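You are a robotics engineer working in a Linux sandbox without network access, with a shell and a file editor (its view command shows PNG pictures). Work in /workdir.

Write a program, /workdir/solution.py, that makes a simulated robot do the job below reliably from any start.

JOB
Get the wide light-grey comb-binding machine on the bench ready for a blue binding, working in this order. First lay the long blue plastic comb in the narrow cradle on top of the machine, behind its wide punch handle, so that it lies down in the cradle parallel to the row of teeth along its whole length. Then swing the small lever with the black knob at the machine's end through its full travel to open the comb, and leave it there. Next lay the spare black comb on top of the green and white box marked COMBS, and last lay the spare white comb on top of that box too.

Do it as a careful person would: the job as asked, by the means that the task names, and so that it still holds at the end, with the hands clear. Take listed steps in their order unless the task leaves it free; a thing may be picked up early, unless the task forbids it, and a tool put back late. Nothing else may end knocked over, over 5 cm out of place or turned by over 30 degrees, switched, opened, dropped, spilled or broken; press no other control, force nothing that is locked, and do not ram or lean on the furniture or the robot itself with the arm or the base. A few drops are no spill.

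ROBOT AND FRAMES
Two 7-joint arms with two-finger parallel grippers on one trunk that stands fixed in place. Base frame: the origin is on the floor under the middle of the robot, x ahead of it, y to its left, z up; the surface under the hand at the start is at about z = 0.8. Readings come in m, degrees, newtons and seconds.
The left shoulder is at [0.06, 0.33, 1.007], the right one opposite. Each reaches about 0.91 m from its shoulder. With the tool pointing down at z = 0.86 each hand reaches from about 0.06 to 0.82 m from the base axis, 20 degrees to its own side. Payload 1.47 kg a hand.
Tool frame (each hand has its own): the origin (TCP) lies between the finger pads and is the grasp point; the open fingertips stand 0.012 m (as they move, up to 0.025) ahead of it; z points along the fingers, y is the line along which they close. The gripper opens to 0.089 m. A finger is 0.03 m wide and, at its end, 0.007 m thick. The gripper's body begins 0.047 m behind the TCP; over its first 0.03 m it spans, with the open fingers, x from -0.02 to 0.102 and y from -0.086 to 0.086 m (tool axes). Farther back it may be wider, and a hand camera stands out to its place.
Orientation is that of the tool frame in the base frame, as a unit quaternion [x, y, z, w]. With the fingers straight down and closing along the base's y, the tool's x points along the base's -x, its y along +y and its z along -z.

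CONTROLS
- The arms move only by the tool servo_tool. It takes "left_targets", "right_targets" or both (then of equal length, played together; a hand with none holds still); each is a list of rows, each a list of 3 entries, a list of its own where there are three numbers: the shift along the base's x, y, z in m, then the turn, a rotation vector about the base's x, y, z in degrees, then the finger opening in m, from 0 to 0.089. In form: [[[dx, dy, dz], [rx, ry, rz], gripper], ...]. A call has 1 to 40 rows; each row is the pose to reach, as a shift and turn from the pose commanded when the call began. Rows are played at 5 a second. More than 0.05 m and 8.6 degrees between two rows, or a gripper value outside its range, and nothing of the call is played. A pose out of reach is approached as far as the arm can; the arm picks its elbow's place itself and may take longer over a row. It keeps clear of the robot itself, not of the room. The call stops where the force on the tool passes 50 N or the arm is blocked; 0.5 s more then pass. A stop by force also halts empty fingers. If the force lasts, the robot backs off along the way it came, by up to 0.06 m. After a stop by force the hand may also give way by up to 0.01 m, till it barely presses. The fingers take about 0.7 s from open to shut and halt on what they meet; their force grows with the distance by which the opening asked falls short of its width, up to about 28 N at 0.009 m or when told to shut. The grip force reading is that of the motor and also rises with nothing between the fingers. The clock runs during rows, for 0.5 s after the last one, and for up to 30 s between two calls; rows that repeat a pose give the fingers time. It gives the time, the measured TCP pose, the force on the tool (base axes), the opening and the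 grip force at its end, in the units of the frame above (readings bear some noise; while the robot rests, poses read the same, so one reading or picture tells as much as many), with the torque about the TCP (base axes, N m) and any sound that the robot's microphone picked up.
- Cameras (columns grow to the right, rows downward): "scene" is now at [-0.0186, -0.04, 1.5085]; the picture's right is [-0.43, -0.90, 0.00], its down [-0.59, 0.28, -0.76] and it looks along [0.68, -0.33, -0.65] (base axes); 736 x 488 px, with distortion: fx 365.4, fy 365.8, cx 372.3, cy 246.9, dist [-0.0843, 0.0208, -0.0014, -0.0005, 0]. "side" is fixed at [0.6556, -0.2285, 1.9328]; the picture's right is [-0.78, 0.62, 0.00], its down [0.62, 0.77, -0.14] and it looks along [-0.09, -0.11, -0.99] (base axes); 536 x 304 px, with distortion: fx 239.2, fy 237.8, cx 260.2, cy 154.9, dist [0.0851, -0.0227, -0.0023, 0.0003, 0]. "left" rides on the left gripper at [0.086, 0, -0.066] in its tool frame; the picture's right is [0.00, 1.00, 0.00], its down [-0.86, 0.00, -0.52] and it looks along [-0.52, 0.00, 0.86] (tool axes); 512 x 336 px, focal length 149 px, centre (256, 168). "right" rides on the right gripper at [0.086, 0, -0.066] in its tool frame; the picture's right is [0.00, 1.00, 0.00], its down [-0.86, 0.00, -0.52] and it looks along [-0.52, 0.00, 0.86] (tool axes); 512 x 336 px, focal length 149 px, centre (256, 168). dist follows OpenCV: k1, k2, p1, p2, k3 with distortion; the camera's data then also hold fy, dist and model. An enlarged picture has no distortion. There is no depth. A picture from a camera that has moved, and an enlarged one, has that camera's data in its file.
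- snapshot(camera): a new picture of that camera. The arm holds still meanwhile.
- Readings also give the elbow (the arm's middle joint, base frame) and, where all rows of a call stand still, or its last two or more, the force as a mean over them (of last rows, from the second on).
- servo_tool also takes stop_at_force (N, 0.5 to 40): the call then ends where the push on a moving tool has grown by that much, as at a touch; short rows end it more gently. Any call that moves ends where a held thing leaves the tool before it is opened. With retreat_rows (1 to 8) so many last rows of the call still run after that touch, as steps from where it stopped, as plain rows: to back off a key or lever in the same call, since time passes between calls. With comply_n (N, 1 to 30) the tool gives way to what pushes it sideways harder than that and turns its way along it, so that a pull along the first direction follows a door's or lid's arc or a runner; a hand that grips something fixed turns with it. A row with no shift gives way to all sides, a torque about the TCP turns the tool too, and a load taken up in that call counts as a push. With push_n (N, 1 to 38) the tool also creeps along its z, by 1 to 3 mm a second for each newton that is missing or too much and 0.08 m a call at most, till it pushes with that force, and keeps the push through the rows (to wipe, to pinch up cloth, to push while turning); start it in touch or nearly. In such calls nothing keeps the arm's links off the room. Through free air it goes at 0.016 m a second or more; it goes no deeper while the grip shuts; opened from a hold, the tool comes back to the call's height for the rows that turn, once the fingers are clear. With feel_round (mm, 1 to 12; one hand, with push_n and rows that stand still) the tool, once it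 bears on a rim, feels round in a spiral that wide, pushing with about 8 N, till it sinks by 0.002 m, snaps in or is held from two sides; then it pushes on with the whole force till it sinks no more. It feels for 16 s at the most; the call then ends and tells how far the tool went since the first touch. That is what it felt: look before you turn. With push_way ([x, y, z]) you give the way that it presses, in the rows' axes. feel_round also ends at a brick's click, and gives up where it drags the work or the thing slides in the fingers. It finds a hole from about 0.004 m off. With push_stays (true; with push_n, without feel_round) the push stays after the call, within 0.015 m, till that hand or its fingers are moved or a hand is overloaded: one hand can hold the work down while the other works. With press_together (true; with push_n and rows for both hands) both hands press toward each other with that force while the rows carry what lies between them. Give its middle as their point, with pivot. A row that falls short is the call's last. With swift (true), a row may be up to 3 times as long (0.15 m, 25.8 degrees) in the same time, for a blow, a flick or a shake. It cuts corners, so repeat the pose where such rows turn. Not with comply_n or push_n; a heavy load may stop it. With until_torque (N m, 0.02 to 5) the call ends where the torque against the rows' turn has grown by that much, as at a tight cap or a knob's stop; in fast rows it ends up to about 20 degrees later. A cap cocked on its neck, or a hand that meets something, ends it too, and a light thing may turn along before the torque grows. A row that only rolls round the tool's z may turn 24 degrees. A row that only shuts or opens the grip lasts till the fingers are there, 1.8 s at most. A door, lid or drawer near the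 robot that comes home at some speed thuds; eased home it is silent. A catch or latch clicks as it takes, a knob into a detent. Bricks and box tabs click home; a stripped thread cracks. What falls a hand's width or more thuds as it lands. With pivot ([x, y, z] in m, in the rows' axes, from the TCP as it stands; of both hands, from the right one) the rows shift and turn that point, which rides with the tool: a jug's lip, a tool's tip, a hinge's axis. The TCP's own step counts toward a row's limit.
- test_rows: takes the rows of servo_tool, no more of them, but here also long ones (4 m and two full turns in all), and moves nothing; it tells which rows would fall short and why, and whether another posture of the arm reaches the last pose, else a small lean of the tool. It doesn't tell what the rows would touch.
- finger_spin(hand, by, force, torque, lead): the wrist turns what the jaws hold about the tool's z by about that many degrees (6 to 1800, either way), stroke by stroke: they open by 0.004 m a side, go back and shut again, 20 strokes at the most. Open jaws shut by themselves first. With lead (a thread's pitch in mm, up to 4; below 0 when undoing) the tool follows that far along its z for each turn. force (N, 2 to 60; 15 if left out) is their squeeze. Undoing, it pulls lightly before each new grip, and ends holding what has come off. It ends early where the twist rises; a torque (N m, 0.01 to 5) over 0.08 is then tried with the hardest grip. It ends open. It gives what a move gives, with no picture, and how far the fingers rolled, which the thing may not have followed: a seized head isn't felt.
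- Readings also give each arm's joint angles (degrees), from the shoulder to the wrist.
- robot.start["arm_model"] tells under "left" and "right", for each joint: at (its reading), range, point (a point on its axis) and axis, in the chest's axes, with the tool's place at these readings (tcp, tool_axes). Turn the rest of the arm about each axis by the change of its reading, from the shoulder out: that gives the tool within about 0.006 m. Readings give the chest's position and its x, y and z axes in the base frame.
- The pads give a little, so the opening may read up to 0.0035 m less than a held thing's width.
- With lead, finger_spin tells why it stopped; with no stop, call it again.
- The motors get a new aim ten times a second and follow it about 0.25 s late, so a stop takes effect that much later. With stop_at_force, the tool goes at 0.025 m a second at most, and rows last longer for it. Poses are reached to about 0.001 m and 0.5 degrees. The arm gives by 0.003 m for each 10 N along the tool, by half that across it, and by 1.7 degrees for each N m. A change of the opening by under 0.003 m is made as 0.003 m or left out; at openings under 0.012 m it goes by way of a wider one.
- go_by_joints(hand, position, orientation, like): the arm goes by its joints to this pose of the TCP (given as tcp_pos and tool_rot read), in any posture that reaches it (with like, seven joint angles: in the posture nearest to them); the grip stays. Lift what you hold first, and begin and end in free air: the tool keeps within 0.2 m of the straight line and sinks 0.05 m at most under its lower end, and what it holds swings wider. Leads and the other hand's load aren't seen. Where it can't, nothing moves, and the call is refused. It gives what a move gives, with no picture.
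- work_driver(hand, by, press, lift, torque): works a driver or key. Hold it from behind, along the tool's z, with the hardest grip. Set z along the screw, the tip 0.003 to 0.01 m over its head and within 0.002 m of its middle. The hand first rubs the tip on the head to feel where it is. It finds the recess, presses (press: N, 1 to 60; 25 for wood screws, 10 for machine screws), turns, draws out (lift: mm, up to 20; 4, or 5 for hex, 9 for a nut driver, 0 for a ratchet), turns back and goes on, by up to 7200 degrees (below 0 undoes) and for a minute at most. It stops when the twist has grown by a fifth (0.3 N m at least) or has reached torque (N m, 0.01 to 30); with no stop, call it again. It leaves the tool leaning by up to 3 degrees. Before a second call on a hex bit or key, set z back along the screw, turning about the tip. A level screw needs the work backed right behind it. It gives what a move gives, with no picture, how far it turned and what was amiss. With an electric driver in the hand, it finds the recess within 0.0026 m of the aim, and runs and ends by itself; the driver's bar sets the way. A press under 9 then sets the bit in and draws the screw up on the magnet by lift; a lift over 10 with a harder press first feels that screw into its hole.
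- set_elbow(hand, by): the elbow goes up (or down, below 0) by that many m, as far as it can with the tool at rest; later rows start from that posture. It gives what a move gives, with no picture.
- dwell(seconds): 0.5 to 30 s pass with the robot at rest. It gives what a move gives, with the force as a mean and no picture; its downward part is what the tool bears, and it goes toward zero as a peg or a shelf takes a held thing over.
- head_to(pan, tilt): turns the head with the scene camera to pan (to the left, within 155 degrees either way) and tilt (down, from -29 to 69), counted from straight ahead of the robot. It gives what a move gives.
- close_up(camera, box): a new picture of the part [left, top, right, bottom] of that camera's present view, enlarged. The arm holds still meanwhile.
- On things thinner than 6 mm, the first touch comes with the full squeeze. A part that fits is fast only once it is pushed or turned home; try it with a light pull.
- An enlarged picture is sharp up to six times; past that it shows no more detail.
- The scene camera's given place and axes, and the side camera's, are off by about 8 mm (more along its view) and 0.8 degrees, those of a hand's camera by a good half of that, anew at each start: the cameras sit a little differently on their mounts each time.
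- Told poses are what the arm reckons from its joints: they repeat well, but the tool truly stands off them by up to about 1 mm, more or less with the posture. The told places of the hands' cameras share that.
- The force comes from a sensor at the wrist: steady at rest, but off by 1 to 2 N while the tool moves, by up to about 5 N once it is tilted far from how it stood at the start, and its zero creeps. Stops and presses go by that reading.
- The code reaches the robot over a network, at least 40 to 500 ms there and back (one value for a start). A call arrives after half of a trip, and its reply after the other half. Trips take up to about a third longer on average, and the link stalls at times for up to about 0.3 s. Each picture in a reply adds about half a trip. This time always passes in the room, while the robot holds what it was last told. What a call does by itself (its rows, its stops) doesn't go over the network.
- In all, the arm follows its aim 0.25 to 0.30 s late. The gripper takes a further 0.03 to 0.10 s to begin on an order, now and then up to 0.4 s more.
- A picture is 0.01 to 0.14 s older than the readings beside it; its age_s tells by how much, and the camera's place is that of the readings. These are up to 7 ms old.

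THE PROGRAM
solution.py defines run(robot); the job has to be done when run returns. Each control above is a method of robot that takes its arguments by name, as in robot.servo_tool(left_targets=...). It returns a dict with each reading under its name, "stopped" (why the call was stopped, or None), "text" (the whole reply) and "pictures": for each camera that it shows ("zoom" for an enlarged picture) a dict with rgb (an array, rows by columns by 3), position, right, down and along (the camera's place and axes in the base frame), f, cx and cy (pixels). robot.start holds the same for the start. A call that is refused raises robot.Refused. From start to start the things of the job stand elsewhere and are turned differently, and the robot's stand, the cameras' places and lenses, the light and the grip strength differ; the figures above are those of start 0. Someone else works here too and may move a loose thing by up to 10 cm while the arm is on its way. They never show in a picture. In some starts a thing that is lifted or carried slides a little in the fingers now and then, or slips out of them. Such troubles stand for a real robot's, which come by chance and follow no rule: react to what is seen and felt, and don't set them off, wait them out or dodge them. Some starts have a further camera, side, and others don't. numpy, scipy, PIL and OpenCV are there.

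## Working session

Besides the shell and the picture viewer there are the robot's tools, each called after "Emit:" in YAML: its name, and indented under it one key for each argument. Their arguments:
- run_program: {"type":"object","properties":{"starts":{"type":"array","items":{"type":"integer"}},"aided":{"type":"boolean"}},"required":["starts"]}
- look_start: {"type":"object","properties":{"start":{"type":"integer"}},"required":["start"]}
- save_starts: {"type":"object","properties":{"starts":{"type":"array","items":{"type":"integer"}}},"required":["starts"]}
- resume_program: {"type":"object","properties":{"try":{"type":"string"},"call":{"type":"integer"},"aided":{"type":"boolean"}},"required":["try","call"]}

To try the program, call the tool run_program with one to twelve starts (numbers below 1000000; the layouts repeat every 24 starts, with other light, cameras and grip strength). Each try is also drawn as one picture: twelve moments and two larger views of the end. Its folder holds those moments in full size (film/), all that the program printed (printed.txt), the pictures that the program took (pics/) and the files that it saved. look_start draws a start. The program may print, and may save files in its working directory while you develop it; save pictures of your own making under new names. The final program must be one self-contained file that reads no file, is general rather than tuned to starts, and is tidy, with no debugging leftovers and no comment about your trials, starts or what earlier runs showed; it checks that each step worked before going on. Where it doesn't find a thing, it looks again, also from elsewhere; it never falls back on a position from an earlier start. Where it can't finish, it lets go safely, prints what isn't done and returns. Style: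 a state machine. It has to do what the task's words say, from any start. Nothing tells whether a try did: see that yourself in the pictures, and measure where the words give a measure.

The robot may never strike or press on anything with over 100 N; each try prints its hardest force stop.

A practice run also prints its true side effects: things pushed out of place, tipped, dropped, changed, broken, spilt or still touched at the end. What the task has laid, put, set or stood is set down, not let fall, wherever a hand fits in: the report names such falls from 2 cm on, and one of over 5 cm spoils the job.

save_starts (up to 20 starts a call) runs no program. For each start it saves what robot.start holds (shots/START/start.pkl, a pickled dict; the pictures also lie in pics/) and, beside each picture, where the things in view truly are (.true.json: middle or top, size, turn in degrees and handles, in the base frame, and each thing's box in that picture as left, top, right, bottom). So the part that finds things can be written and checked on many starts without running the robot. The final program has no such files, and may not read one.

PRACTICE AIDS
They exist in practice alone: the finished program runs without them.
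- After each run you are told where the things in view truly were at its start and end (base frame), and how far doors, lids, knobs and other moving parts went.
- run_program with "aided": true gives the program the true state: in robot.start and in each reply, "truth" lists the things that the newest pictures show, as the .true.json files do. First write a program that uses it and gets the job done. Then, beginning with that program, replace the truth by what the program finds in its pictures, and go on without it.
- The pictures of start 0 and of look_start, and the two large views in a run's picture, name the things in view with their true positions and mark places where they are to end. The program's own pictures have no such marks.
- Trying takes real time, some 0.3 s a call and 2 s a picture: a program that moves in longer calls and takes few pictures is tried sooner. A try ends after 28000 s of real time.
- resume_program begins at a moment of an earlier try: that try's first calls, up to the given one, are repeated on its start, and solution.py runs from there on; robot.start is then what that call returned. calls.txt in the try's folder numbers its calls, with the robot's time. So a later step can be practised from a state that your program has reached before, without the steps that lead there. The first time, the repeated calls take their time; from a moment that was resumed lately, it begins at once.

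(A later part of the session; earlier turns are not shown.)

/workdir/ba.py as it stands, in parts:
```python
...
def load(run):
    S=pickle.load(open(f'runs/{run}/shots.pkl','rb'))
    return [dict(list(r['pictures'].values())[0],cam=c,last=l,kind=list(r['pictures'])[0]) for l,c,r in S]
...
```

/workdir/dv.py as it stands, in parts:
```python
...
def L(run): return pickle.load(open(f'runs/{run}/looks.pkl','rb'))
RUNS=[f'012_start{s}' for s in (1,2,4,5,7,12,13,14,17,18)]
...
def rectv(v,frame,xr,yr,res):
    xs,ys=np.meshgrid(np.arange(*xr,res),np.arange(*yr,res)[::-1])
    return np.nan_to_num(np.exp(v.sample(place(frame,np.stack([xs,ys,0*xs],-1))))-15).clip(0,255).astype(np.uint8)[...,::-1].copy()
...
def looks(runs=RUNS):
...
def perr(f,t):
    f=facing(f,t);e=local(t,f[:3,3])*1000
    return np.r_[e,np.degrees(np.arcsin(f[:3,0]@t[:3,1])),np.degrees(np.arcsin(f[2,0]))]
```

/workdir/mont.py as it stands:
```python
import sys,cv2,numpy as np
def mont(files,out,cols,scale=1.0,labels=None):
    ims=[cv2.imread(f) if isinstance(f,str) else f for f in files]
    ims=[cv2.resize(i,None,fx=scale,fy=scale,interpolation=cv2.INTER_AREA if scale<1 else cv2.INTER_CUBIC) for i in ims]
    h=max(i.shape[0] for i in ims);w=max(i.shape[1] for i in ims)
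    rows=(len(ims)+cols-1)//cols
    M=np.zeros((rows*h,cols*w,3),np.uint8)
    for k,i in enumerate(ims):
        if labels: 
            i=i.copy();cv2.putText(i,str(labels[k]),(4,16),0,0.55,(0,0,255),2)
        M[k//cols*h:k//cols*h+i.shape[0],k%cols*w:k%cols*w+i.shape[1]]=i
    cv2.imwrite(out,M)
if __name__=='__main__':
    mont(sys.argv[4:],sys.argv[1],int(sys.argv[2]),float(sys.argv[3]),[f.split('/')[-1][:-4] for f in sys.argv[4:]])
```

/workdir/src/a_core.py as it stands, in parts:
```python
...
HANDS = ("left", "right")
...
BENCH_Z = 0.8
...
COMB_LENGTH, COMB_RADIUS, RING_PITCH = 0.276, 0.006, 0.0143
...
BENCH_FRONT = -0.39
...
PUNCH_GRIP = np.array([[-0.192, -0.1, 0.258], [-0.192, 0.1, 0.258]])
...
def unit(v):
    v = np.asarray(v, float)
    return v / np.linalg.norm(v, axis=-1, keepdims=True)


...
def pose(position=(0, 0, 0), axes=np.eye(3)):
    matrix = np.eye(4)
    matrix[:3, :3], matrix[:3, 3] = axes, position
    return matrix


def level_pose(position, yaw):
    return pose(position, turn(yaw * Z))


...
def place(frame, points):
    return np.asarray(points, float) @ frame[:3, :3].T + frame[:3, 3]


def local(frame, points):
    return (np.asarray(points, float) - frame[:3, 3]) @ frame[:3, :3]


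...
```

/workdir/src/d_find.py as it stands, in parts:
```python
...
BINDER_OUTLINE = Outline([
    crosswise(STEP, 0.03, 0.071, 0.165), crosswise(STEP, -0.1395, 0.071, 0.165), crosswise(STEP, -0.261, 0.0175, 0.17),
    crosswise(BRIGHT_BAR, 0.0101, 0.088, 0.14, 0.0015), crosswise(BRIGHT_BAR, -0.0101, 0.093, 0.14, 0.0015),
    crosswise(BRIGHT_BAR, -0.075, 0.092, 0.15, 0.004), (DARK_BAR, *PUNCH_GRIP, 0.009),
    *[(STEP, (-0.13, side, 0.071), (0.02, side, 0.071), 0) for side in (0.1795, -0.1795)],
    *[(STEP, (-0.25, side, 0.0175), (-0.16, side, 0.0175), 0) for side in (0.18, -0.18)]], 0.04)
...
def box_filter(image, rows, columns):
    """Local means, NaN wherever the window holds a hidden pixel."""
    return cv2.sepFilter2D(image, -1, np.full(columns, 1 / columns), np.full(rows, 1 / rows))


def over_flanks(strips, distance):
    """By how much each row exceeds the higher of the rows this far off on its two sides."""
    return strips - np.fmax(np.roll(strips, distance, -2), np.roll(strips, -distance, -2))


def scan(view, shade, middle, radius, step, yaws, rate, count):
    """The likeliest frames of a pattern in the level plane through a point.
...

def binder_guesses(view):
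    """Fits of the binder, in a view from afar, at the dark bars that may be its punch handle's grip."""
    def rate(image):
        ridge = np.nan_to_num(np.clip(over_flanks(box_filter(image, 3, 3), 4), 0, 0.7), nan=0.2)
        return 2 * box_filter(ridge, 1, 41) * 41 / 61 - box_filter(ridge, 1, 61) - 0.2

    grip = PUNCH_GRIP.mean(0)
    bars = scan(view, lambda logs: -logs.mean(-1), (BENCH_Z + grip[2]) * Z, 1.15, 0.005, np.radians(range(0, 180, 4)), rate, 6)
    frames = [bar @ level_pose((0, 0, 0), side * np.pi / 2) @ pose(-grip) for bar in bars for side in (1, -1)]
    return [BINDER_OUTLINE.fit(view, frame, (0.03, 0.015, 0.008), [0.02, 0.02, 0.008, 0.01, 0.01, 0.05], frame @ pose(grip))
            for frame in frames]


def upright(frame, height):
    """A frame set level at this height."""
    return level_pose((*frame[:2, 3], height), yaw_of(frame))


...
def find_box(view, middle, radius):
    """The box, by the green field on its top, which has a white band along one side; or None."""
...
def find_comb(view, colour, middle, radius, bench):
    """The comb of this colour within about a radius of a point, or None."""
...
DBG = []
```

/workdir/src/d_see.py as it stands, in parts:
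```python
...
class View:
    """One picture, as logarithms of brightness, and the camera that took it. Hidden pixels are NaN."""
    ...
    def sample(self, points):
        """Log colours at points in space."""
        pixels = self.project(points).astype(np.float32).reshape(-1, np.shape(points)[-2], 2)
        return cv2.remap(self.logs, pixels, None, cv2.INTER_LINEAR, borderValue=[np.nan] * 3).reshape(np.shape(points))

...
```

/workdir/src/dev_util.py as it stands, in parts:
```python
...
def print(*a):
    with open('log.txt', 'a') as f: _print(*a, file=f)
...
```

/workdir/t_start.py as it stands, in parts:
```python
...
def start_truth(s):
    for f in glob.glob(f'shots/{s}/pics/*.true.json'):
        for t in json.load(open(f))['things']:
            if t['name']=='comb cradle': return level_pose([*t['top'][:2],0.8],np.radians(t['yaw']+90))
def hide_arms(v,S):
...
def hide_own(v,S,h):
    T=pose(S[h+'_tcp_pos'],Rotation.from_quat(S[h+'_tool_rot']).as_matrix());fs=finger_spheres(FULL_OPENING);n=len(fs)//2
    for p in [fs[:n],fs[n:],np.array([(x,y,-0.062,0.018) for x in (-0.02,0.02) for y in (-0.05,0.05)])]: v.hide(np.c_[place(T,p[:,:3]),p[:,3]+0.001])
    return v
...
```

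```bash
cd /workdir && python3 - <<'EOF'
import re
s=open('src/d_find.py').read()
old=s[s.index('def binder_guesses'):s.index('def upright')]
new='''def grip_guesses(view):
    """Frames of binders that face the robot, one for each dark bar that may be the punch handle's grip."""
    def rate(image):
        ridge = np.nan_to_num(np.clip(over_flanks(box_filter(image, 3, 3), 3), 0, 0.7), nan=0.2)
        return 2 * box_filter(ridge, 1, 31) * 31 / 47 - box_filter(ridge, 1, 47) - 0.2

    grip = PUNCH_GRIP.mean(0)
    bars = scan(view, lambda logs: -logs.mean(-1), (BENCH_Z + grip[2]) * Z, 1.0, 0.0065, np.radians(range(0, 180, 5)), rate, 8)
    frames = [bar @ level_pose((0, 0, 0), side * np.pi / 2) @ pose(-grip) for bar in bars for side in (1, -1)]
    return [frame for frame in frames if local(frame, np.zeros(3))[0] < BENCH_FRONT]


def spot_binder(views):
    """The binder on which views from afar agree best, and by how much they speak for it."""
    def refit(view, frame, reaches):
        return BINDER_OUTLINE.fit(view, frame, reaches, [0.02, 0.02, 0.008, 0.01, 0.01, 0.05], frame @ pose(PUNCH_GRIP.mean(0)))

    def weight(fit):
        return fit.seen * (fit.support - 0.45)

    fits = [refit(view, frame, (0.03, 0.015, 0.008)) for view in views for frame in grip_guesses(view)]
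    best, most = None, 0
    for fit in sorted(fits, key=weight)[-6:]:
        frame = upright(fit.frame, BENCH_Z)
        votes = sum(max(weight(refit(view, frame, (0.025, 0.015, 0.008))), 0) for view in views)
        DBG.append((votes, frame))
        if votes > most:
            best, most = frame, votes
    return best, most


'''
open('src/d_find.py','w').write(s.replace(old,new))
EOF
cat > t_start2.py <<'EOF'
from t_start import *
for s in range(int(sys.argv[1]),24,2):
    S=pickle.load(open(f'shots/{s}/start.pkl','rb'));B=start_truth(s);out=[];t0=time.time()
    V={c:(hide_own(View(p),S,c) if c in HANDS else hide_arms(View(p),S)) for c,p in S['pictures'].items()}
    for cams in (list(V),[c for c in V if c!='side']):
        DBG.clear();f,m=spot_binder([V[c] for c in cams])
        ok=lambda f:np.linalg.norm(f[:2,3]-B[:2,3])<0.06 and f[:3,0]@B[:3,0]>0.98
        out.append('%s good %.2f bad %.2f err %s'%(ok(f),max([v for v,g in DBG if ok(g)],default=0),max([v for v,g in DBG if not ok(g)],default=0),perr(f,B)[[0,1,3]].round()))
    print(s,' | '.join(out),round(time.time()-t0,1))
EOF
export OMP_NUM_THREADS=1; (python3 t_start2.py 0 > /tmp/a0 & python3 t_start2.py 1 > /tmp/a1; wait); sort -n /tmp/a0 /tmp/a1
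```

```text
0 True good 1.46 bad 0.98 err [18. 20.  0.] | True good 1.09 bad 0.07 err [18. 20.  0.] 24.9
1 True good 1.34 bad 0.28 err [-0.  7.  0.] | True good 1.01 bad 0.28 err [-0.  7.  0.] 26.8
2 True good 1.47 bad 0.32 err [10. -4.  0.] | True good 0.97 bad 0.32 err [10. -4.  0.] 26.9
3 True good 1.57 bad 0.55 err [-1. -7. -1.] | True good 1.15 bad 0.54 err [-1. -7. -1.] 28.8
4 True good 1.37 bad 0.63 err [ 8.  1. -0.] | True good 0.91 bad 0.29 err [ 8.  1. -0.] 26.7
5 True good 1.24 bad 0.00 err [ 3.  8. -0.] | True good 1.04 bad 0.00 err [ 3.  8. -0.] 26.1
6 True good 1.49 bad 0.90 err [-8. 10. -0.] | True good 1.04 bad 0.19 err [ -3. -13.  -0.] 25.6
7 True good 1.31 bad 0.49 err [-2. -1.  0.] | True good 0.96 bad 0.34 err [-2. -1.  0.] 24.7
8 True good 1.58 bad 0.91 err [7. 3. 1.] | True good 1.06 bad 0.59 err [7. 3. 1.] 26.6
9 True good 1.39 bad 0.59 err [ 5.  1. -0.] | True good 0.92 bad 0.53 err [ 5.  1. -0.] 25.3
10 True good 1.09 bad 0.59 err [ 4. -5. -1.] | True good 0.75 bad 0.34 err [ 4. -5. -1.] 21.3
11 True good 1.23 bad 0.36 err [-3.  1.  0.] | True good 0.81 bad 0.45 err [15.  7.  2.] 24.4
12 True good 1.25 bad 0.79 err [3. 4. 0.] | True good 0.95 bad 0.57 err [3. 4. 0.] 23.5
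13 True good 1.67 bad 0.00 err [5. 1. 1.] | True good 1.19 bad 0.00 err [5. 2. 1.] 25.1
14 True good 1.37 bad 0.39 err [ 6. -2.  0.] | True good 0.96 bad 0.72 err [ 3.  3. -0.] 26.3
15 True good 0.99 bad 0.61 err [ 5.  2. -1.] | True good 0.48 bad 0.27 err [ 5.  2. -1.] 25.1
16 True good 1.28 bad 0.00 err [2. 6. 0.] | True good 0.87 bad 0.16 err [2. 6. 0.] 21.7
17 True good 1.22 bad 0.40 err [16.  1.  1.] | True good 0.86 bad 0.40 err [16.  1.  1.] 24.4
18 True good 0.76 bad 0.60 err [-11.   9.   0.] | False good 0.00 bad 0.25 err [103. 391. -26.] 24.4
19 True good 1.34 bad 0.28 err [-2.  7.  0.] | True good 0.89 bad 0.28 err [ 0.  2. -0.] 24.3
20 True good 1.40 bad 0.00 err [ 1.  1. -0.] | True good 1.02 bad 0.36 err [ 1.  1. -0.] 24.6
21 True good 1.51 bad 0.98 err [ 2. -4.  0.] | True good 1.03 bad 0.32 err [ 2. -4.  0.] 25.3
22 True good 0.95 bad 0.37 err [-0.  2. -0.] | True good 0.51 bad 0.36 err [-0.  2. -0.] 25.5
23 True good 1.48 bad 0.55 err [1. 3. 1.] | True good 1.03 bad 0.55 err [-3. -4. -0.] 26.9
```

```bash
cd /workdir && cat > t_box.py <<'EOF'
from dv import *
for run,i,d,v,b in looks():
    if d['tag']=='wide' or (d['tag'] in('target','inspect') and d['step'] in('black','white')):
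        T=d['true']['box'];DBG.clear();t0=time.time()
        if d['tag']=='wide': f=find_box(v,place(b.binder,(-0.2,0.4,0)),0.3)
        else: f=find_box(v,T[:3,3]+[0.02,-0.01,0],0.12)
        print(run,i,d['tag'],d['step'],None if f is None else perr(f,T)[[0,1,3]].round(1),np.round(DBG,2).tolist(),round(time.time()-t0,1))
EOF
python3 t_box.py
```

```text
012_start1 1 wide None [-0.8  0.6  0.4] [[0.97, 1.0, 0.93, 0.04]] 1.4
012_start1 13 target black [-47.2  -0.4   0.3] [[0.99, 0.5, 0.94, 0.05]] 0.6
012_start1 15 inspect black [ 0.2 -0.2  0.3] [[0.34, 1.0, 0.86, 0.05], [0.99, 1.0, 0.87, 0.04]] 0.8
012_start1 18 target white [-7.7 -0.8  0.4] [[0.18, 0.3, 0.82, 0.0], [1.0, 0.47, 0.92, 0.0]] 0.8
012_start1 20 inspect white [-0.5 -0.4  0.3] [[0.33, 1.0, 0.66, 0.04], [0.96, 1.0, 0.67, 0.04]] 0.9
012_start2 1 wide None [-0.8 -0.6 -0.1] [[0.98, 1.0, 0.93, 0.04]] 1.2
012_start2 11 target black [-41.7   0.9   1.4] [[0.34, 0.53, 0.93, 0.05], [0.76, 0.57, 0.94, 0.07]] 0.9
012_start2 13 inspect black [-1.4  0.7 -0.2] [[0.52, 1.0, 0.89, 0.05], [0.88, 1.0, 0.9, 0.05]] 0.7
012_start2 16 target white [-1.6 -0.1 -0.1] [[0.37, 0.33, 0.95, 0.01], [0.92, 0.53, 0.93, 0.01]] 0.7
012_start2 18 inspect white [-1.4  0.2 -0.3] [[0.55, 1.0, 0.66, 0.06], [0.98, 1.0, 0.67, 0.05]] 0.8
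012_start4 1 wide None [-1.9 -0.9 -0.5] [[0.48, 1.0, 0.87, 0.0], [0.92, 1.0, 0.89, 0.02]] 1.5
012_start4 11 target black [-42.   -0.1  -0.7] [[0.97, 0.53, 0.93, 0.04]] 0.8
012_start4 13 inspect black [-1.1 -0.6  0.4] [[0.89, 1.0, 0.86, 0.03]] 0.8
012_start4 16 target white [-6.3 -0.9  0.4] [[0.28, 0.33, 0.79, 0.04], [0.88, 0.6, 0.91, 0.03]] 0.8
012_start4 18 inspect white [-0.9 -1.2 -0.2] [[0.47, 1.0, 0.62, 0.02], [0.88, 1.0, 0.61, 0.02]] 0.7
012_start5 1 wide None [ 0.6 -0.7  0.5] [[0.92, 0.97, 0.89, 0.03]] 1.4
012_start5 11 inspect black [ 3.1 -1.2  0.5] [[0.99, 0.87, 0.87, 0.02]] 0.8
012_start5 14 target black [-40.7  -1.3   0.5] [[0.92, 0.5, 0.93, 0.05]] 0.6
012_start5 16 inspect black [-0.6 -1.7  0.6] [[0.28, 1.0, 0.86, 0.04], [0.95, 1.0, 0.87, 0.04]] 0.6
012_start5 19 target white [-4.6 -1.8  0.8] [[0.04, 0.33, 0.78, 0.01], [1.0, 0.5, 0.92, 0.0]] 0.6
012_start5 21 inspect white [-0.8 -2.1  0.5] [[0.34, 1.0, 0.63, 0.04], [0.99, 1.0, 0.65, 0.03]] 0.6
012_start7 1 wide None [ 2.7 -0.5  0. ] [[0.47, 1.0, 0.93, 0.02], [0.99, 1.0, 0.93, 0.04]] 1.4
012_start7 11 target black [-25.1  -0.    0.3] [[0.27, 0.5, 0.9, 0.06], [0.85, 0.5, 0.96, 0.05]] 0.7
012_start7 13 inspect black [ 1.9 -0.4  0.2] [[0.44, 1.0, 0.84, 0.05], [0.89, 1.0, 0.87, 0.04]] 0.8
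012_start7 16 target white [-8.1 -0.4 -0.1] [[0.1, 0.3, 0.89, 0.0], [0.98, 0.5, 0.93, 0.0]] 0.7
012_start7 18 inspect white [ 2.  -0.4  0.1] [[0.47, 1.0, 0.65, 0.04], [0.97, 1.0, 0.65, 0.04]] 0.7
012_start12 1 wide None [ 1.4  0.1 -0.2] [[0.91, 1.0, 0.92, 0.04]] 1.4
012_start12 11 target black [-45.7   0.4   1.2] [[0.2, 0.5, 0.94, 0.04], [0.61, 0.53, 0.95, 0.05]] 0.8
012_start12 13 inspect black [-2.5  1.6 -0.2] [[0.47, 1.0, 0.88, 0.03], [0.88, 1.0, 0.88, 0.04]] 0.8
012_start12 16 target white [-7.4  0.6 -0.4] [[0.23, 0.3, 0.8, 0.0], [0.97, 0.5, 0.92, 0.0]] 0.8
012_start12 18 inspect white [-2.1  1.3 -0.3] [[0.59, 1.0, 0.65, 0.06], [0.96, 1.0, 0.64, 0.04]] 0.8
012_start13 1 wide None [-0.1  1.4  0.2] [[0.46, 1.0, 0.91, 0.04], [0.98, 1.0, 0.92, 0.04]] 1.5
012_start14 1 wide None [-2.9 -2.6 -0.1] [[0.52, 1.0, 0.9, 0.02], [0.89, 1.0, 0.92, 0.04]] 1.3
012_start14 11 target black [-28.2  -1.7   0.1] [[0.89, 0.6, 0.94, 0.09]] 0.6
012_start14 13 inspect black [-0.2 -2.   0. ] [[0.99, 1.0, 0.87, 0.05]] 0.7
012_start14 16 target white None [[0.33, 0.3, 0.89, 0.03], [0.99, 0.47, nan, 0.01]] 0.8
012_start14 18 inspect white [-0.3 -2.2  0.1] [[0.56, 1.0, 0.66, 0.04], [0.99, 1.0, 0.64, 0.04]] 0.7
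012_start17 1 wide None [ 5.7 -0.4  1.1] [[0.44, 0.9, 0.93, 0.04], [0.99, 0.83, 0.94, 0.04]] 1.3
012_start17 11 target black [-41.1  -0.4   1.2] [[0.99, 0.5, 0.93, 0.04]] 0.7
012_start17 13 inspect black [ 2.1 -1.   1.2] [[0.42, 1.0, 0.87, 0.01], [0.96, 1.0, 0.86, 0.03]] 0.8
012_start17 15 inspect white [-0.6 -1.7  1.3] [[0.92, 0.87, 0.89, 0.05]] 0.7
012_start17 18 target white [-0.4 -1.4  1.4] [[0.33, 0.43, 0.83, 0.0], [1.0, 0.6, 0.94, 0.0]] 0.8
012_start17 20 inspect white [ 1.7 -1.1  1.4] [[0.4, 1.0, 0.65, 0.03], [0.96, 1.0, 0.65, 0.03]] 0.8
012_start18 1 wide None [ 3.3 -1.5  0.9] [[0.94, 1.0, 0.93, 0.05]] 1.3
```

```bash
cd /workdir && python3 - <<'EOF'
from dv import *
ims=[];lab=[]
for run in ('012_start1','012_start7'):
    for i,d in enumerate(L(run)['log']):
        if d['tag'] in('hover','lifted','target') and d['step'] in ('blue',):
            ims.append(np.ascontiguousarray(d['pics'][0]['rgb'][...,::-1]));lab.append(f"{run[4:]} {i} {d['tag']}")
mont(ims[:3]+ims[-3:],'v/a.png',3,1.0,lab[:3]+lab[-3:])
EOF
```

```text
(no output)
```

View /workdir/v/a.png

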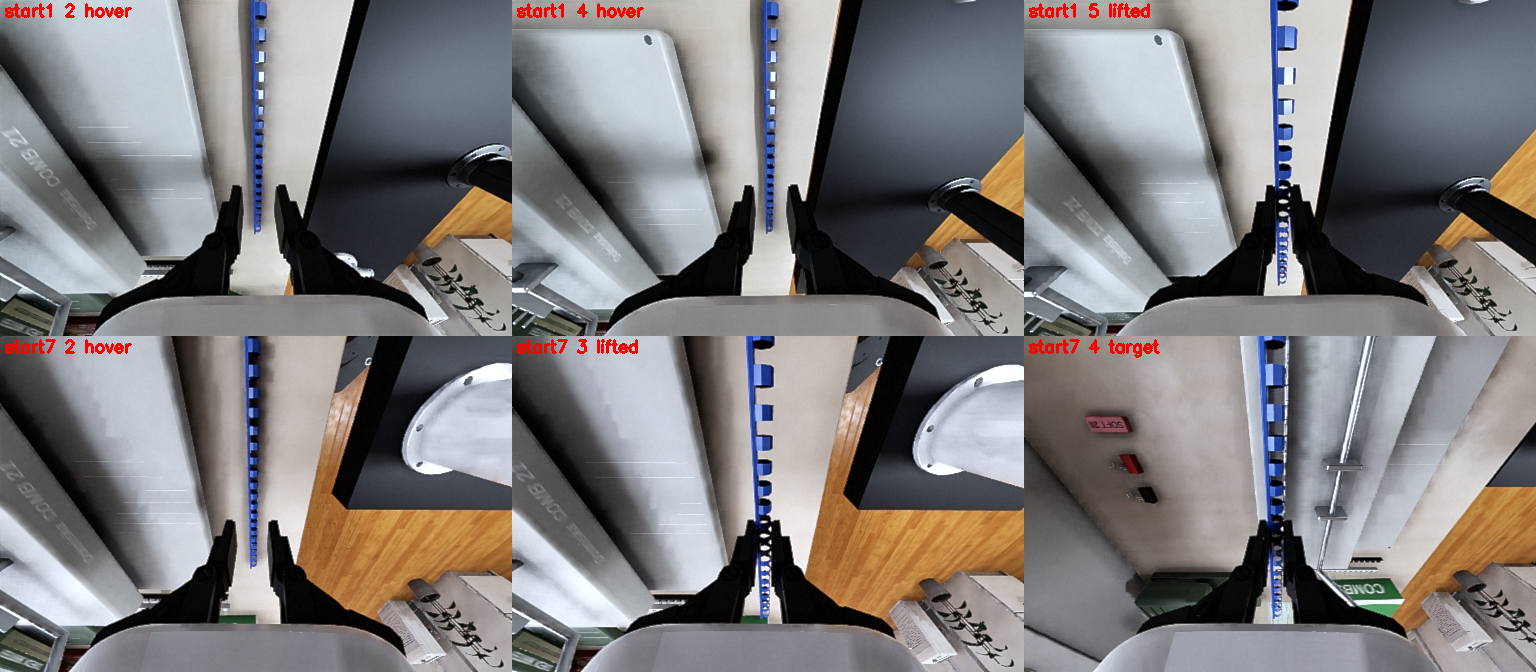

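```bash
cd /workdir && cat > t_comb.py <<'EOF'
from dv import *
rng=np.random.default_rng(1)
tags=sys.argv[1].split(',');runs=RUNS[int(sys.argv[2])::2]
for run,i,d,v,b in looks(runs):
    if d['tag'] in tags:
        cols=['blue'] if d['tag']=='binder' else ['black','white'] if d['tag']=='wide' else [d['step']]
        for c in cols:
            T=d['true'][c];DBG.clear();t0=time.time()
            if d['tag'] in('wide','binder'): f=find_comb(v,c,place(b.binder,(-0.2,0.4 if c!='blue' else 0,COMB_RADIUS)),0.25,b)
            else: f=find_comb(v,c,T[:3,3]+[*rng.normal(0,0.01,2),0],0.1,b)
            print(run[9:],i,d['tag'],c,None if f is None else perr(f,T).round(1),np.round(DBG,2).tolist(),round(time.time()-t0,1))
EOF
cat > par.sh <<'EOF'
export OMP_NUM_THREADS=1 OPENBLAS_NUM_THREADS=1
python3 "$@" 0 > /tmp/a0 2>&1 & python3 "$@" 1 > /tmp/a1 2>&1; wait; cat /tmp/a0 /tmp/a1
EOF
sh par.sh t_comb.py hover
```

```text
1 2 hover blue [ 1.1 -0.7  0.   0.6  0. ] [[0.39, 0.8, 0.69]] 1.7
1 4 hover blue [ 1.3 -0.9  0.   0.5  0. ] [[0.35, 0.8, 0.58]] 2.0
1 11 hover black [71.  -0.5  0.  -0.4  0. ] [[0.22, 0.52, 0.65]] 1.5
1 16 hover white [11.5  1.4  0.   0.1  0. ] [[0.43, 0.77, 0.96]] 1.1
4 2 hover blue [-11.4  -1.3   0.    0.5   0. ] [[0.36, 0.8, 0.61]] 1.3
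4 9 hover black [86.5 -0.9  0.  -0.2  0. ] [[0.21, 0.51, 0.64]] 1.5
4 14 hover white [11.9  1.1  0.  -0.3  0. ] [[0.51, 0.8, 1.03]] 1.7
7 2 hover blue [-86.6  -0.7   0.    0.3   0. ] [[0.28, 0.6, 0.62]] 1.3
7 9 hover black [31.4 -0.7  0.  -0.2  0. ] [[0.3, 0.7, 0.65]] 1.1
7 14 hover white [13.6  0.7  0.  -0.1  0. ] [[0.4, 0.77, 0.92]] 1.2
13 2 hover blue [-13.7  -1.7   0.    1.    0. ] [[0.29, 0.76, 0.39]] 1.1
13 9 hover black [-2.4  1.4  0.   0.4  0. ] [[0.2, 0.48, 0.66]] 1.2
17 2 hover blue [-14.4  -1.8   0.    1.8   0. ] [[0.37, 0.78, 0.66]] 1.4
17 9 hover black [86.6  0.4  0.  -0.1  0. ] [[0.27, 0.49, 0.91]] 1.3
17 14 hover white [0.3 0.3 0.  1.1 0. ] [[0.31, 0.57, 0.95]] 1.3
17 16 hover white [-3.7 -0.4  0.   0.7  0. ] [[0.45, 0.7, 1.05]] 1.2
2 2 hover blue [ 1.1 -0.8  0.   0.4  0. ] [[0.29, 0.81, 0.33]] 1.8
2 9 hover black [99.4 -0.9  0.  -0.2  0. ] [[0.26, 0.46, 0.92]] 1.7
2 14 hover white [11.4  0.8  0.  -0.2  0. ] [[0.39, 0.79, 0.89]] 1.9
5 2 hover blue [-13.2  -1.8   0.    1.    0. ] [[0.3, 0.79, 0.36]] 1.8
5 9 hover black [86.5 -0.5  0.   0.1  0. ] [[0.26, 0.49, 0.85]] 1.8
5 12 hover black [99.7 -0.   0.   0.1  0. ] [[0.25, 0.45, 0.92]] 1.7
5 17 hover white [13.9  1.   0.   0.4  0. ] [[0.45, 0.79, 0.98]] 1.8
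12 2 hover blue [-1.4 -1.7  0.  -0.5  0. ] [[0.33, 0.79, 0.53]] 1.8
12 9 hover black [71.7 -2.1  0.  -0.8  0. ] [[0.24, 0.54, 0.7]] 1.8
12 14 hover white [43.1  0.1  6.7 -0.3  2.1] [[0.4, 0.7, 0.97]] 1.8
14 2 hover blue [ 2.  -0.6  0.   0.   0. ] [[0.34, 0.8, 0.53]] 1.8
14 9 hover black [57.3 -1.8  0.   0.1  0. ] [[0.3, 0.62, 0.76]] 1.8
14 14 hover white [13.4 -0.2  0.  -0.4  0. ] [[0.4, 0.68, 0.99]] 1.5
18 2 hover blue [ 3.  -1.5  0.   0.9  0. ] [[0.31, 0.79, 0.43]] 1.5
18 4 hover blue [-0.3 -0.7  0.  -0.3  0. ] [[0.36, 0.79, 0.61]] 1.7
18 11 hover black [-0.8  1.8  0.   0.4  0. ] [[0.18, 0.5, 0.54]] 1.8
```

```bash
cd /workdir && sh par.sh t_comb.py inspect,wide,binder
```

```text
1 0 binder blue [-2.3 -0.8  0.   0.3  0. ] [[0.49, 0.99, 0.83]] 2.6
1 1 wide black [-0.5  1.4  0.  -0.   0. ] [[0.42, 0.94, 0.7]] 2.7
1 1 wide white [-0.8  1.8  0.  -0.1  0. ] [[0.66, 0.95, 1.09]] 2.7
1 3 inspect blue [-1.2 -2.2  0.   0.7  0. ] [[0.43, 0.81, 0.82]] 2.0
1 8 inspect blue [ 3.6 -1.2  0.   0.1  0. ] [[0.4, 0.93, 0.59]] 1.7
1 15 inspect black None [[0.07, 0.49, 0.09]] 1.6
1 20 inspect white [-0.8  1.8  0.   0.2  0. ] [[0.65, 0.92, 1.1]] 1.5
1 21 binder blue None [[0.3, 0.98, 0.19]] 2.0
4 0 binder blue [ 0.1 -5.6  0.   0.3  0. ] [[0.19, 0.99, 0.49]] 2.6
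4 1 wide black [ 0.3  1.3  0.  -0.1  0. ] [[0.45, 0.98, 0.74]] 2.2
4 1 wide white [-0.8  2.   0.  -0.3  0. ] [[0.68, 0.98, 1.1]] 2.2
4 6 inspect blue [-4.2  0.2  0.   0.9  0. ] [[0.32, 0.93, 0.37]] 1.4
4 13 inspect black None [[0.09, 0.73, 0.12]] 1.2
4 18 inspect white [-0.6  1.6  0.   0.4  0. ] [[0.64, 0.92, 1.1]] 1.1
4 19 binder blue None [[0.27, 0.98, 0.11]] 1.5
7 0 binder blue [-2.2 -6.5  0.   0.1  0. ] [[0.53, 0.99, 0.83]] 2.3
7 1 wide black [ 1.6 -1.2  0.  -0.1  0. ] [[0.48, 0.95, 0.83]] 1.7
7 1 wide white [ 2.6  0.8  5.1 -0.2 -2.1] [[0.63, 0.95, 1.06]] 1.9
7 6 inspect blue [-8.3  0.   0.   0.2  0. ] [[0.36, 0.94, 0.47]] 1.4
7 13 inspect black [74.2 -1.   0.  -0.3  0. ] [[0.32, 0.78, 0.72]] 1.8
7 18 inspect white [ 1.4  1.3  0.  -0.3  0. ] [[0.57, 0.93, 1.02]] 2.0
7 19 binder blue [-5.7 -4.2 -4.2 -0.6  1.7] [[0.33, 0.98, 0.29]] 2.6
13 0 binder blue [-2.2 -7.6  0.   0.4  0. ] [[0.51, 0.99, 0.78]] 2.6
13 1 wide black [3.5 0.4 0.  0.4 0. ] [[0.54, 0.93, 0.96]] 2.6
13 1 wide white [3.7 2.7 0.  0.5 0. ] [[0.63, 0.95, 1.06]] 2.0
13 6 inspect blue [ 7.8 -1.8  0.   0.8  0. ] [[0.32, 0.92, 0.38]] 1.2
17 0 binder blue [-4.6 -7.6  0.   0.5  0. ] [[0.51, 0.99, 0.84]] 1.8
17 1 wide black [24.7 44.4  0.   1.6  0. ] [[0.52, 0.87, 1.03]] 1.7
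17 1 wide white [17.7 -3.3  0.   1.7  0. ] [[0.55, 0.89, 1.01]] 1.7
17 6 inspect blue [-2.4 -0.5 -7.   1.4  0. ] [[0.38, 0.94, 0.46]] 1.1
17 13 inspect black [  78.3 -103.4  -60.    -0.1    0. ] [[0.48, 0.86, 1.0]] 1.2
17 15 inspect white [0.6 0.5 0.  0.7 0. ] [[0.59, 0.93, 1.03]] 1.5
17 20 inspect white [0.9 0.7 2.4 0.2 1.7] [[0.58, 0.92, 1.03]] 1.6
17 21 binder blue [-1.9 -3.9  0.   0.5  0. ] [[0.42, 0.98, 0.53]] 1.6
2 0 binder blue [-0.1 -1.2  0.  -0.2  0. ] [[0.53, 0.99, 0.85]] 2.1
2 1 wide black [40.6  0.5  0.   0.   0. ] [[0.44, 0.84, 0.84]] 1.6
2 1 wide white [-16.8   0.6   0.   -2.1   0. ] [[0.59, 0.98, 1.01]] 2.3
2 6 inspect blue [ 8.2 -1.6  0.   0.5  0. ] [[0.44, 0.92, 0.83]] 1.9
2 13 inspect black None [[0.07, 0.5, 0.1]] 1.6
2 18 inspect white [-1.2  1.1  0.   0.   0. ] [[0.53, 0.92, 0.98]] 1.4
2 19 binder blue [ 8.2 -1.8  0.  -0.1  0. ] [[0.5, 0.98, 0.83]] 2.7
5 0 binder blue [ 0.1 -4.3  0.   0.2  0. ] [[0.55, 0.99, 0.9]] 2.0
5 1 wide black [ 2.4 -1.3  0.   0.3  0. ] [[0.44, 0.95, 0.73]] 2.3
5 1 wide white [ 1.4 -0.   0.   0.4  0. ] [[0.67, 0.95, 1.1]] 2.6
5 6 inspect blue [-5.9 -0.7  0.   1.1  0. ] [[0.39, 0.93, 0.57]] 1.3
5 11 inspect black [ 1.1 -1.3  0.   0.5  0. ] [[0.51, 0.95, 0.89]] 1.1
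5 16 inspect black None [[-0.02, 0.91, 0.29]] 1.1
5 21 inspect white [-2.1 -0.   0.   0.6  0. ] [[0.53, 0.92, 0.97]] 1.0
5 22 binder blue None [[0.28, 0.98, 0.16]] 1.7
12 0 binder blue [-0.1 -2.7  0.  -0.2  0. ] [[0.53, 0.99, 0.83]] 1.6
12 1 wide black [-0.9  1.4  0.   0.   0. ] [[0.44, 0.97, 0.73]] 1.7
12 1 wide white [-2.7  2.1  0.  -0.1  0. ] [[0.63, 0.96, 1.05]] 1.9
12 6 inspect blue [ 4.7 -4.1  0.  -0.1  0. ] [[0.38, 0.96, 0.46]] 1.0
12 13 inspect black [-9.7  3.3  0.   0.4  0. ] [[0.21, 0.91, 0.49]] 1.2
12 18 inspect white [-2.2  1.5  0.  -0.8  0. ] [[0.46, 0.92, 0.9]] 1.3
12 19 binder blue [ 6.3 -1.5  0.  -0.5  0. ] [[0.34, 0.97, 0.37]] 2.5
14 0 binder blue [-2.6 -1.8  0.  -0.3  0. ] [[0.52, 0.99, 0.8]] 2.8
14 1 wide black [-0.8 -2.1  0.  -0.3  0. ] [[0.46, 0.95, 0.77]] 2.6
14 1 wide white [-0.9 -0.9  0.  -0.   0. ] [[0.6, 0.96, 1.02]] 2.5
14 6 inspect blue [-1.4 -0.1  1.3  0.5 -3.3] [[0.32, 0.91, 0.36]] 1.7
14 13 inspect black None [[0.08, 0.64, 0.52]] 1.6
14 18 inspect white [-0.8 -0.1  0.  -0.1  0. ] [[0.68, 0.96, 1.1]] 1.2
14 19 binder blue [-4.  -0.6  0.  -0.1  0. ] [[0.52, 0.97, 0.87]] 1.7
18 0 binder blue [ 0.1 -2.7  0.   0.2  0. ] [[0.54, 0.99, 0.85]] 2.0
18 1 wide black [-0.9  0.6  0.   0.1  0. ] [[0.49, 0.93, 0.85]] 1.5
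18 1 wide white [-0.9  1.8  0.   0.4  0. ] [[0.67, 0.95, 1.1]] 1.7
18 3 inspect blue [ 0.6 -0.3  0.   0.9  0. ] [[0.37, 0.91, 0.5]] 1.1
18 8 inspect blue None [[0.29, 0.93, 0.22]] 1.6
```

```bash
cd /workdir && cat > strips.py <<'EOF'
from dv import *
tags=sys.argv[1].split(',');col=sys.argv[2];ims=[];lab=[]
for run,i,d,v,b in looks():
    if d['tag'] in tags and (d['step']==col or d['tag'] in('wide','binder')):
        T=d['true'][col]
        if len(sys.argv)>3 and not eval(sys.argv[3]): continue
        side=unit(np.cross(T[:3,3]-v.camera[:3,3],T[:3,0]));F=pose(T[:3,3],np.c_[T[:3,0],side,np.cross(T[:3,0],side)])
        im=rectv(v,F,(-0.19,0.19),(-0.025,0.025),0.0005)
        for x in(-0.138,0.138): cv2.line(im,(int((x+0.19)/0.0005),0),(int((x+0.19)/0.0005),25),(0,0,255))
        ims.append(im);lab.append(f'{run[9:]} {i}')
mont(ims[:20],'v/a.png',2,1.0,lab)
EOF
python3 strips.py inspect blue; cp v/a.png v/b.png; python3 strips.py inspect black; python3 -c "
import cv2,numpy as np
cv2.imwrite('v/a.png',np.vstack([cv2.imread('v/b.png'),cv2.imread('v/a.png')]))"
```

```text
(no output)
```

View /workdir/v/a.png

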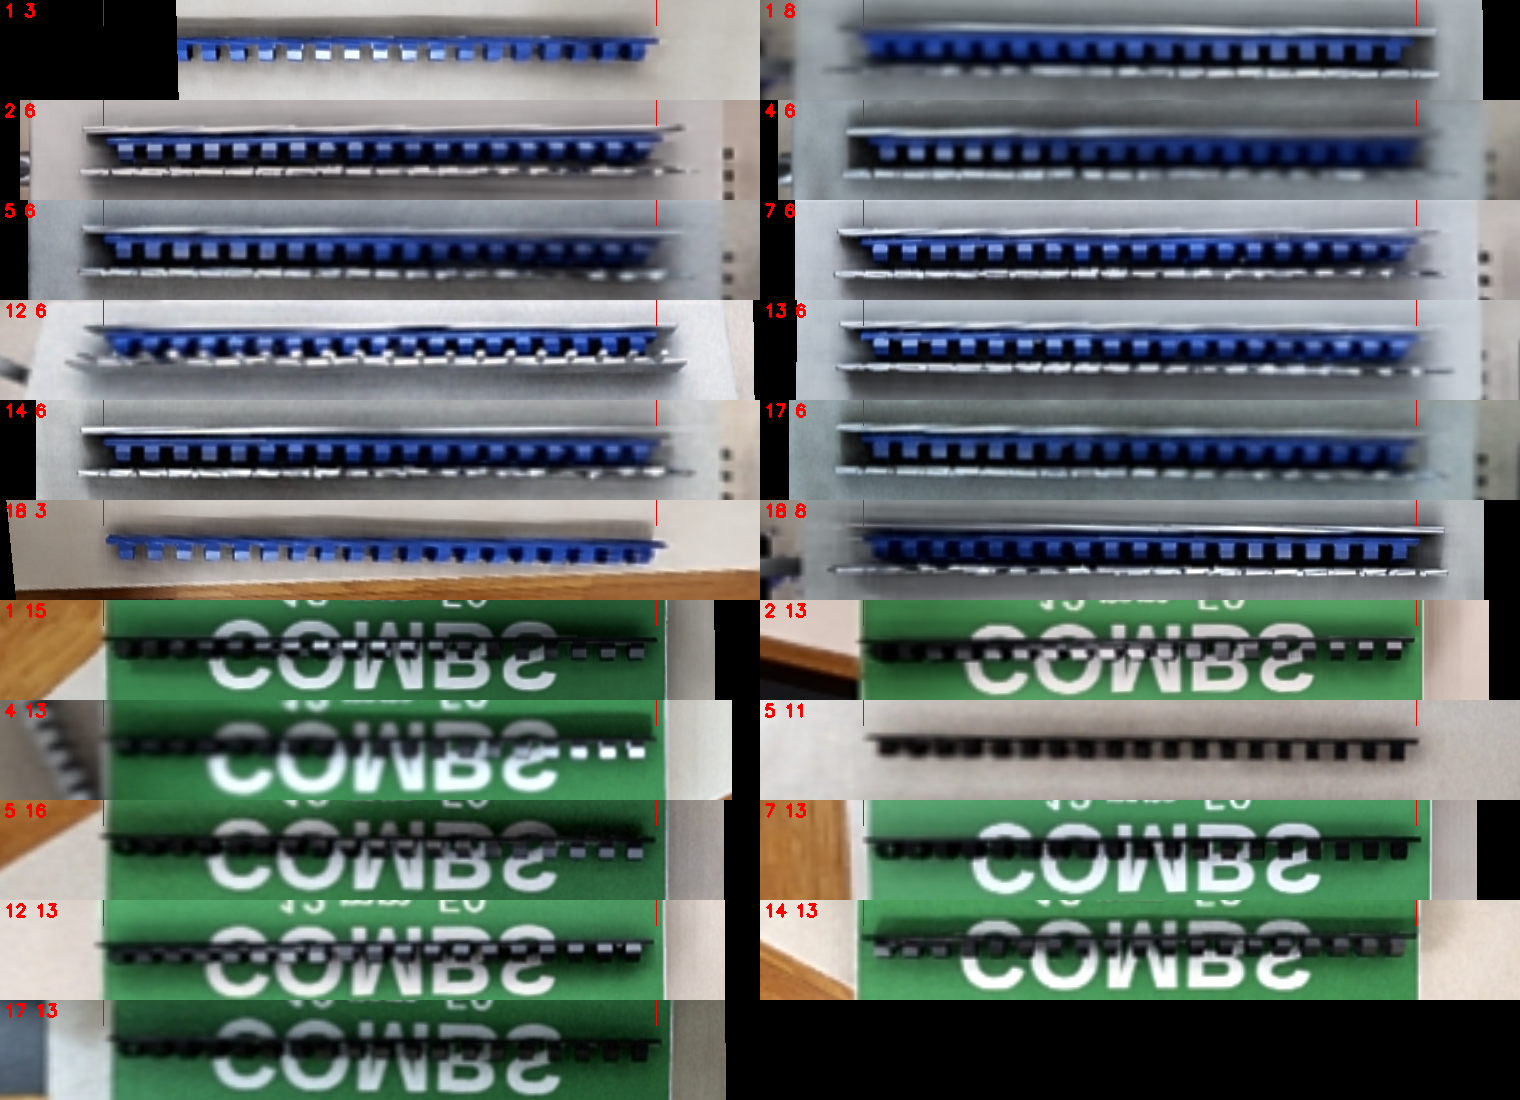

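```bash
cd /workdir && cat > stat1.py <<'EOF'
from dv import *
R=collections.defaultdict(list)
for run,i,d,v,b in looks():
    if d['tag'] in('binder','wide','inspect','hover'):
        for c in('blue','black','white'):
            if d['held'] is not None and c==d['step']: continue
            T=d['true'][c]
            side=unit(np.cross(T[:3,3]-v.camera[:3,3],T[:3,0]))
            P=T[:3,3]+np.arange(-55,56)[:,None]*COMB_STEP*T[:3,0]+np.arange(-12,13)[:,None,None]*0.0012*side
            S=v.sample(P);ok=np.isfinite(S).all((0,2))
            if ok.mean()<0.6 or c not in d['seen']: continue
            dist=np.linalg.norm(T[:3,3]-v.camera[:3,3])
            if dist>0.5: continue
            S=S[:,ok];mx=S.max(-1);bl=S[...,2]-S[...,0]
            where='box' if abs(T[2,3]-0.866)<0.004 else 'cradle' if T[2,3]>0.875 else 'bench'
            core=mx[7:18].min(0);fl=np.minimum(mx[:4].mean(0),mx[-4:].mean(0))
            R[c,where].append([np.exp(np.median(core))-15,np.exp(np.quantile(core,0.85))-15,np.exp(np.median(mx[9:16]))-15,np.exp(np.quantile(mx[11:14].mean(0),0.75))-15,np.median(fl-core)*100,np.median(bl[7:18].max(0))*100])
for k,a in R.items():
    a=np.array(a);print(k,len(a));print(np.quantile(a,[0,0.1,0.5,0.9,1],axis=0).round().astype(int).T.tolist())
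EOF
python3 stat1.py
```

```text
('black', 'bench') 24
[[3, 5, 10, 48, 113], [6, 9, 18, 66, 169], [10, 12, 24, 73, 158], [14, 22, 45, 98, 188], [39, 109, 186, 209, 224], [-7, -5, 5, 13, 19]]
('white', 'bench') 38
[[27, 49, 109, 141, 158], [56, 95, 136, 169, 199], [74, 123, 181, 216, 235], [120, 157, 217, 242, 249], [4, 8, 28, 46, 97], [-4, -1, 7, 14, 17]]
('blue', 'bench') 14
[[64, 67, 86, 100, 106], [98, 105, 121, 135, 140], [120, 128, 139, 150, 155], [152, 155, 172, 181, 185], [-2, 12, 33, 50, 53], [105, 108, 116, 123, 124]]
('blue', 'cradle') 18
[[3, 9, 20, 33, 49], [5, 15, 37, 59, 107], [52, 66, 96, 134, 155], [107, 120, 133, 185, 214], [60, 77, 132, 166, 192], [101, 107, 116, 121, 126]]
('black', 'box') 18
[[2, 7, 16, 26, 27], [3, 13, 25, 41, 44], [18, 21, 41, 52, 55], [25, 34, 56, 110, 117], [68, 85, 118, 153, 175], [10, 15, 21, 24, 26]]
('white', 'box') 8
[[61, 71, 86, 107, 123], [92, 98, 129, 142, 163], [142, 154, 195, 202, 203], [186, 203, 226, 243, 248], [-38, -19, -7, 17, 21], [2, 6, 13, 16, 16]]
```

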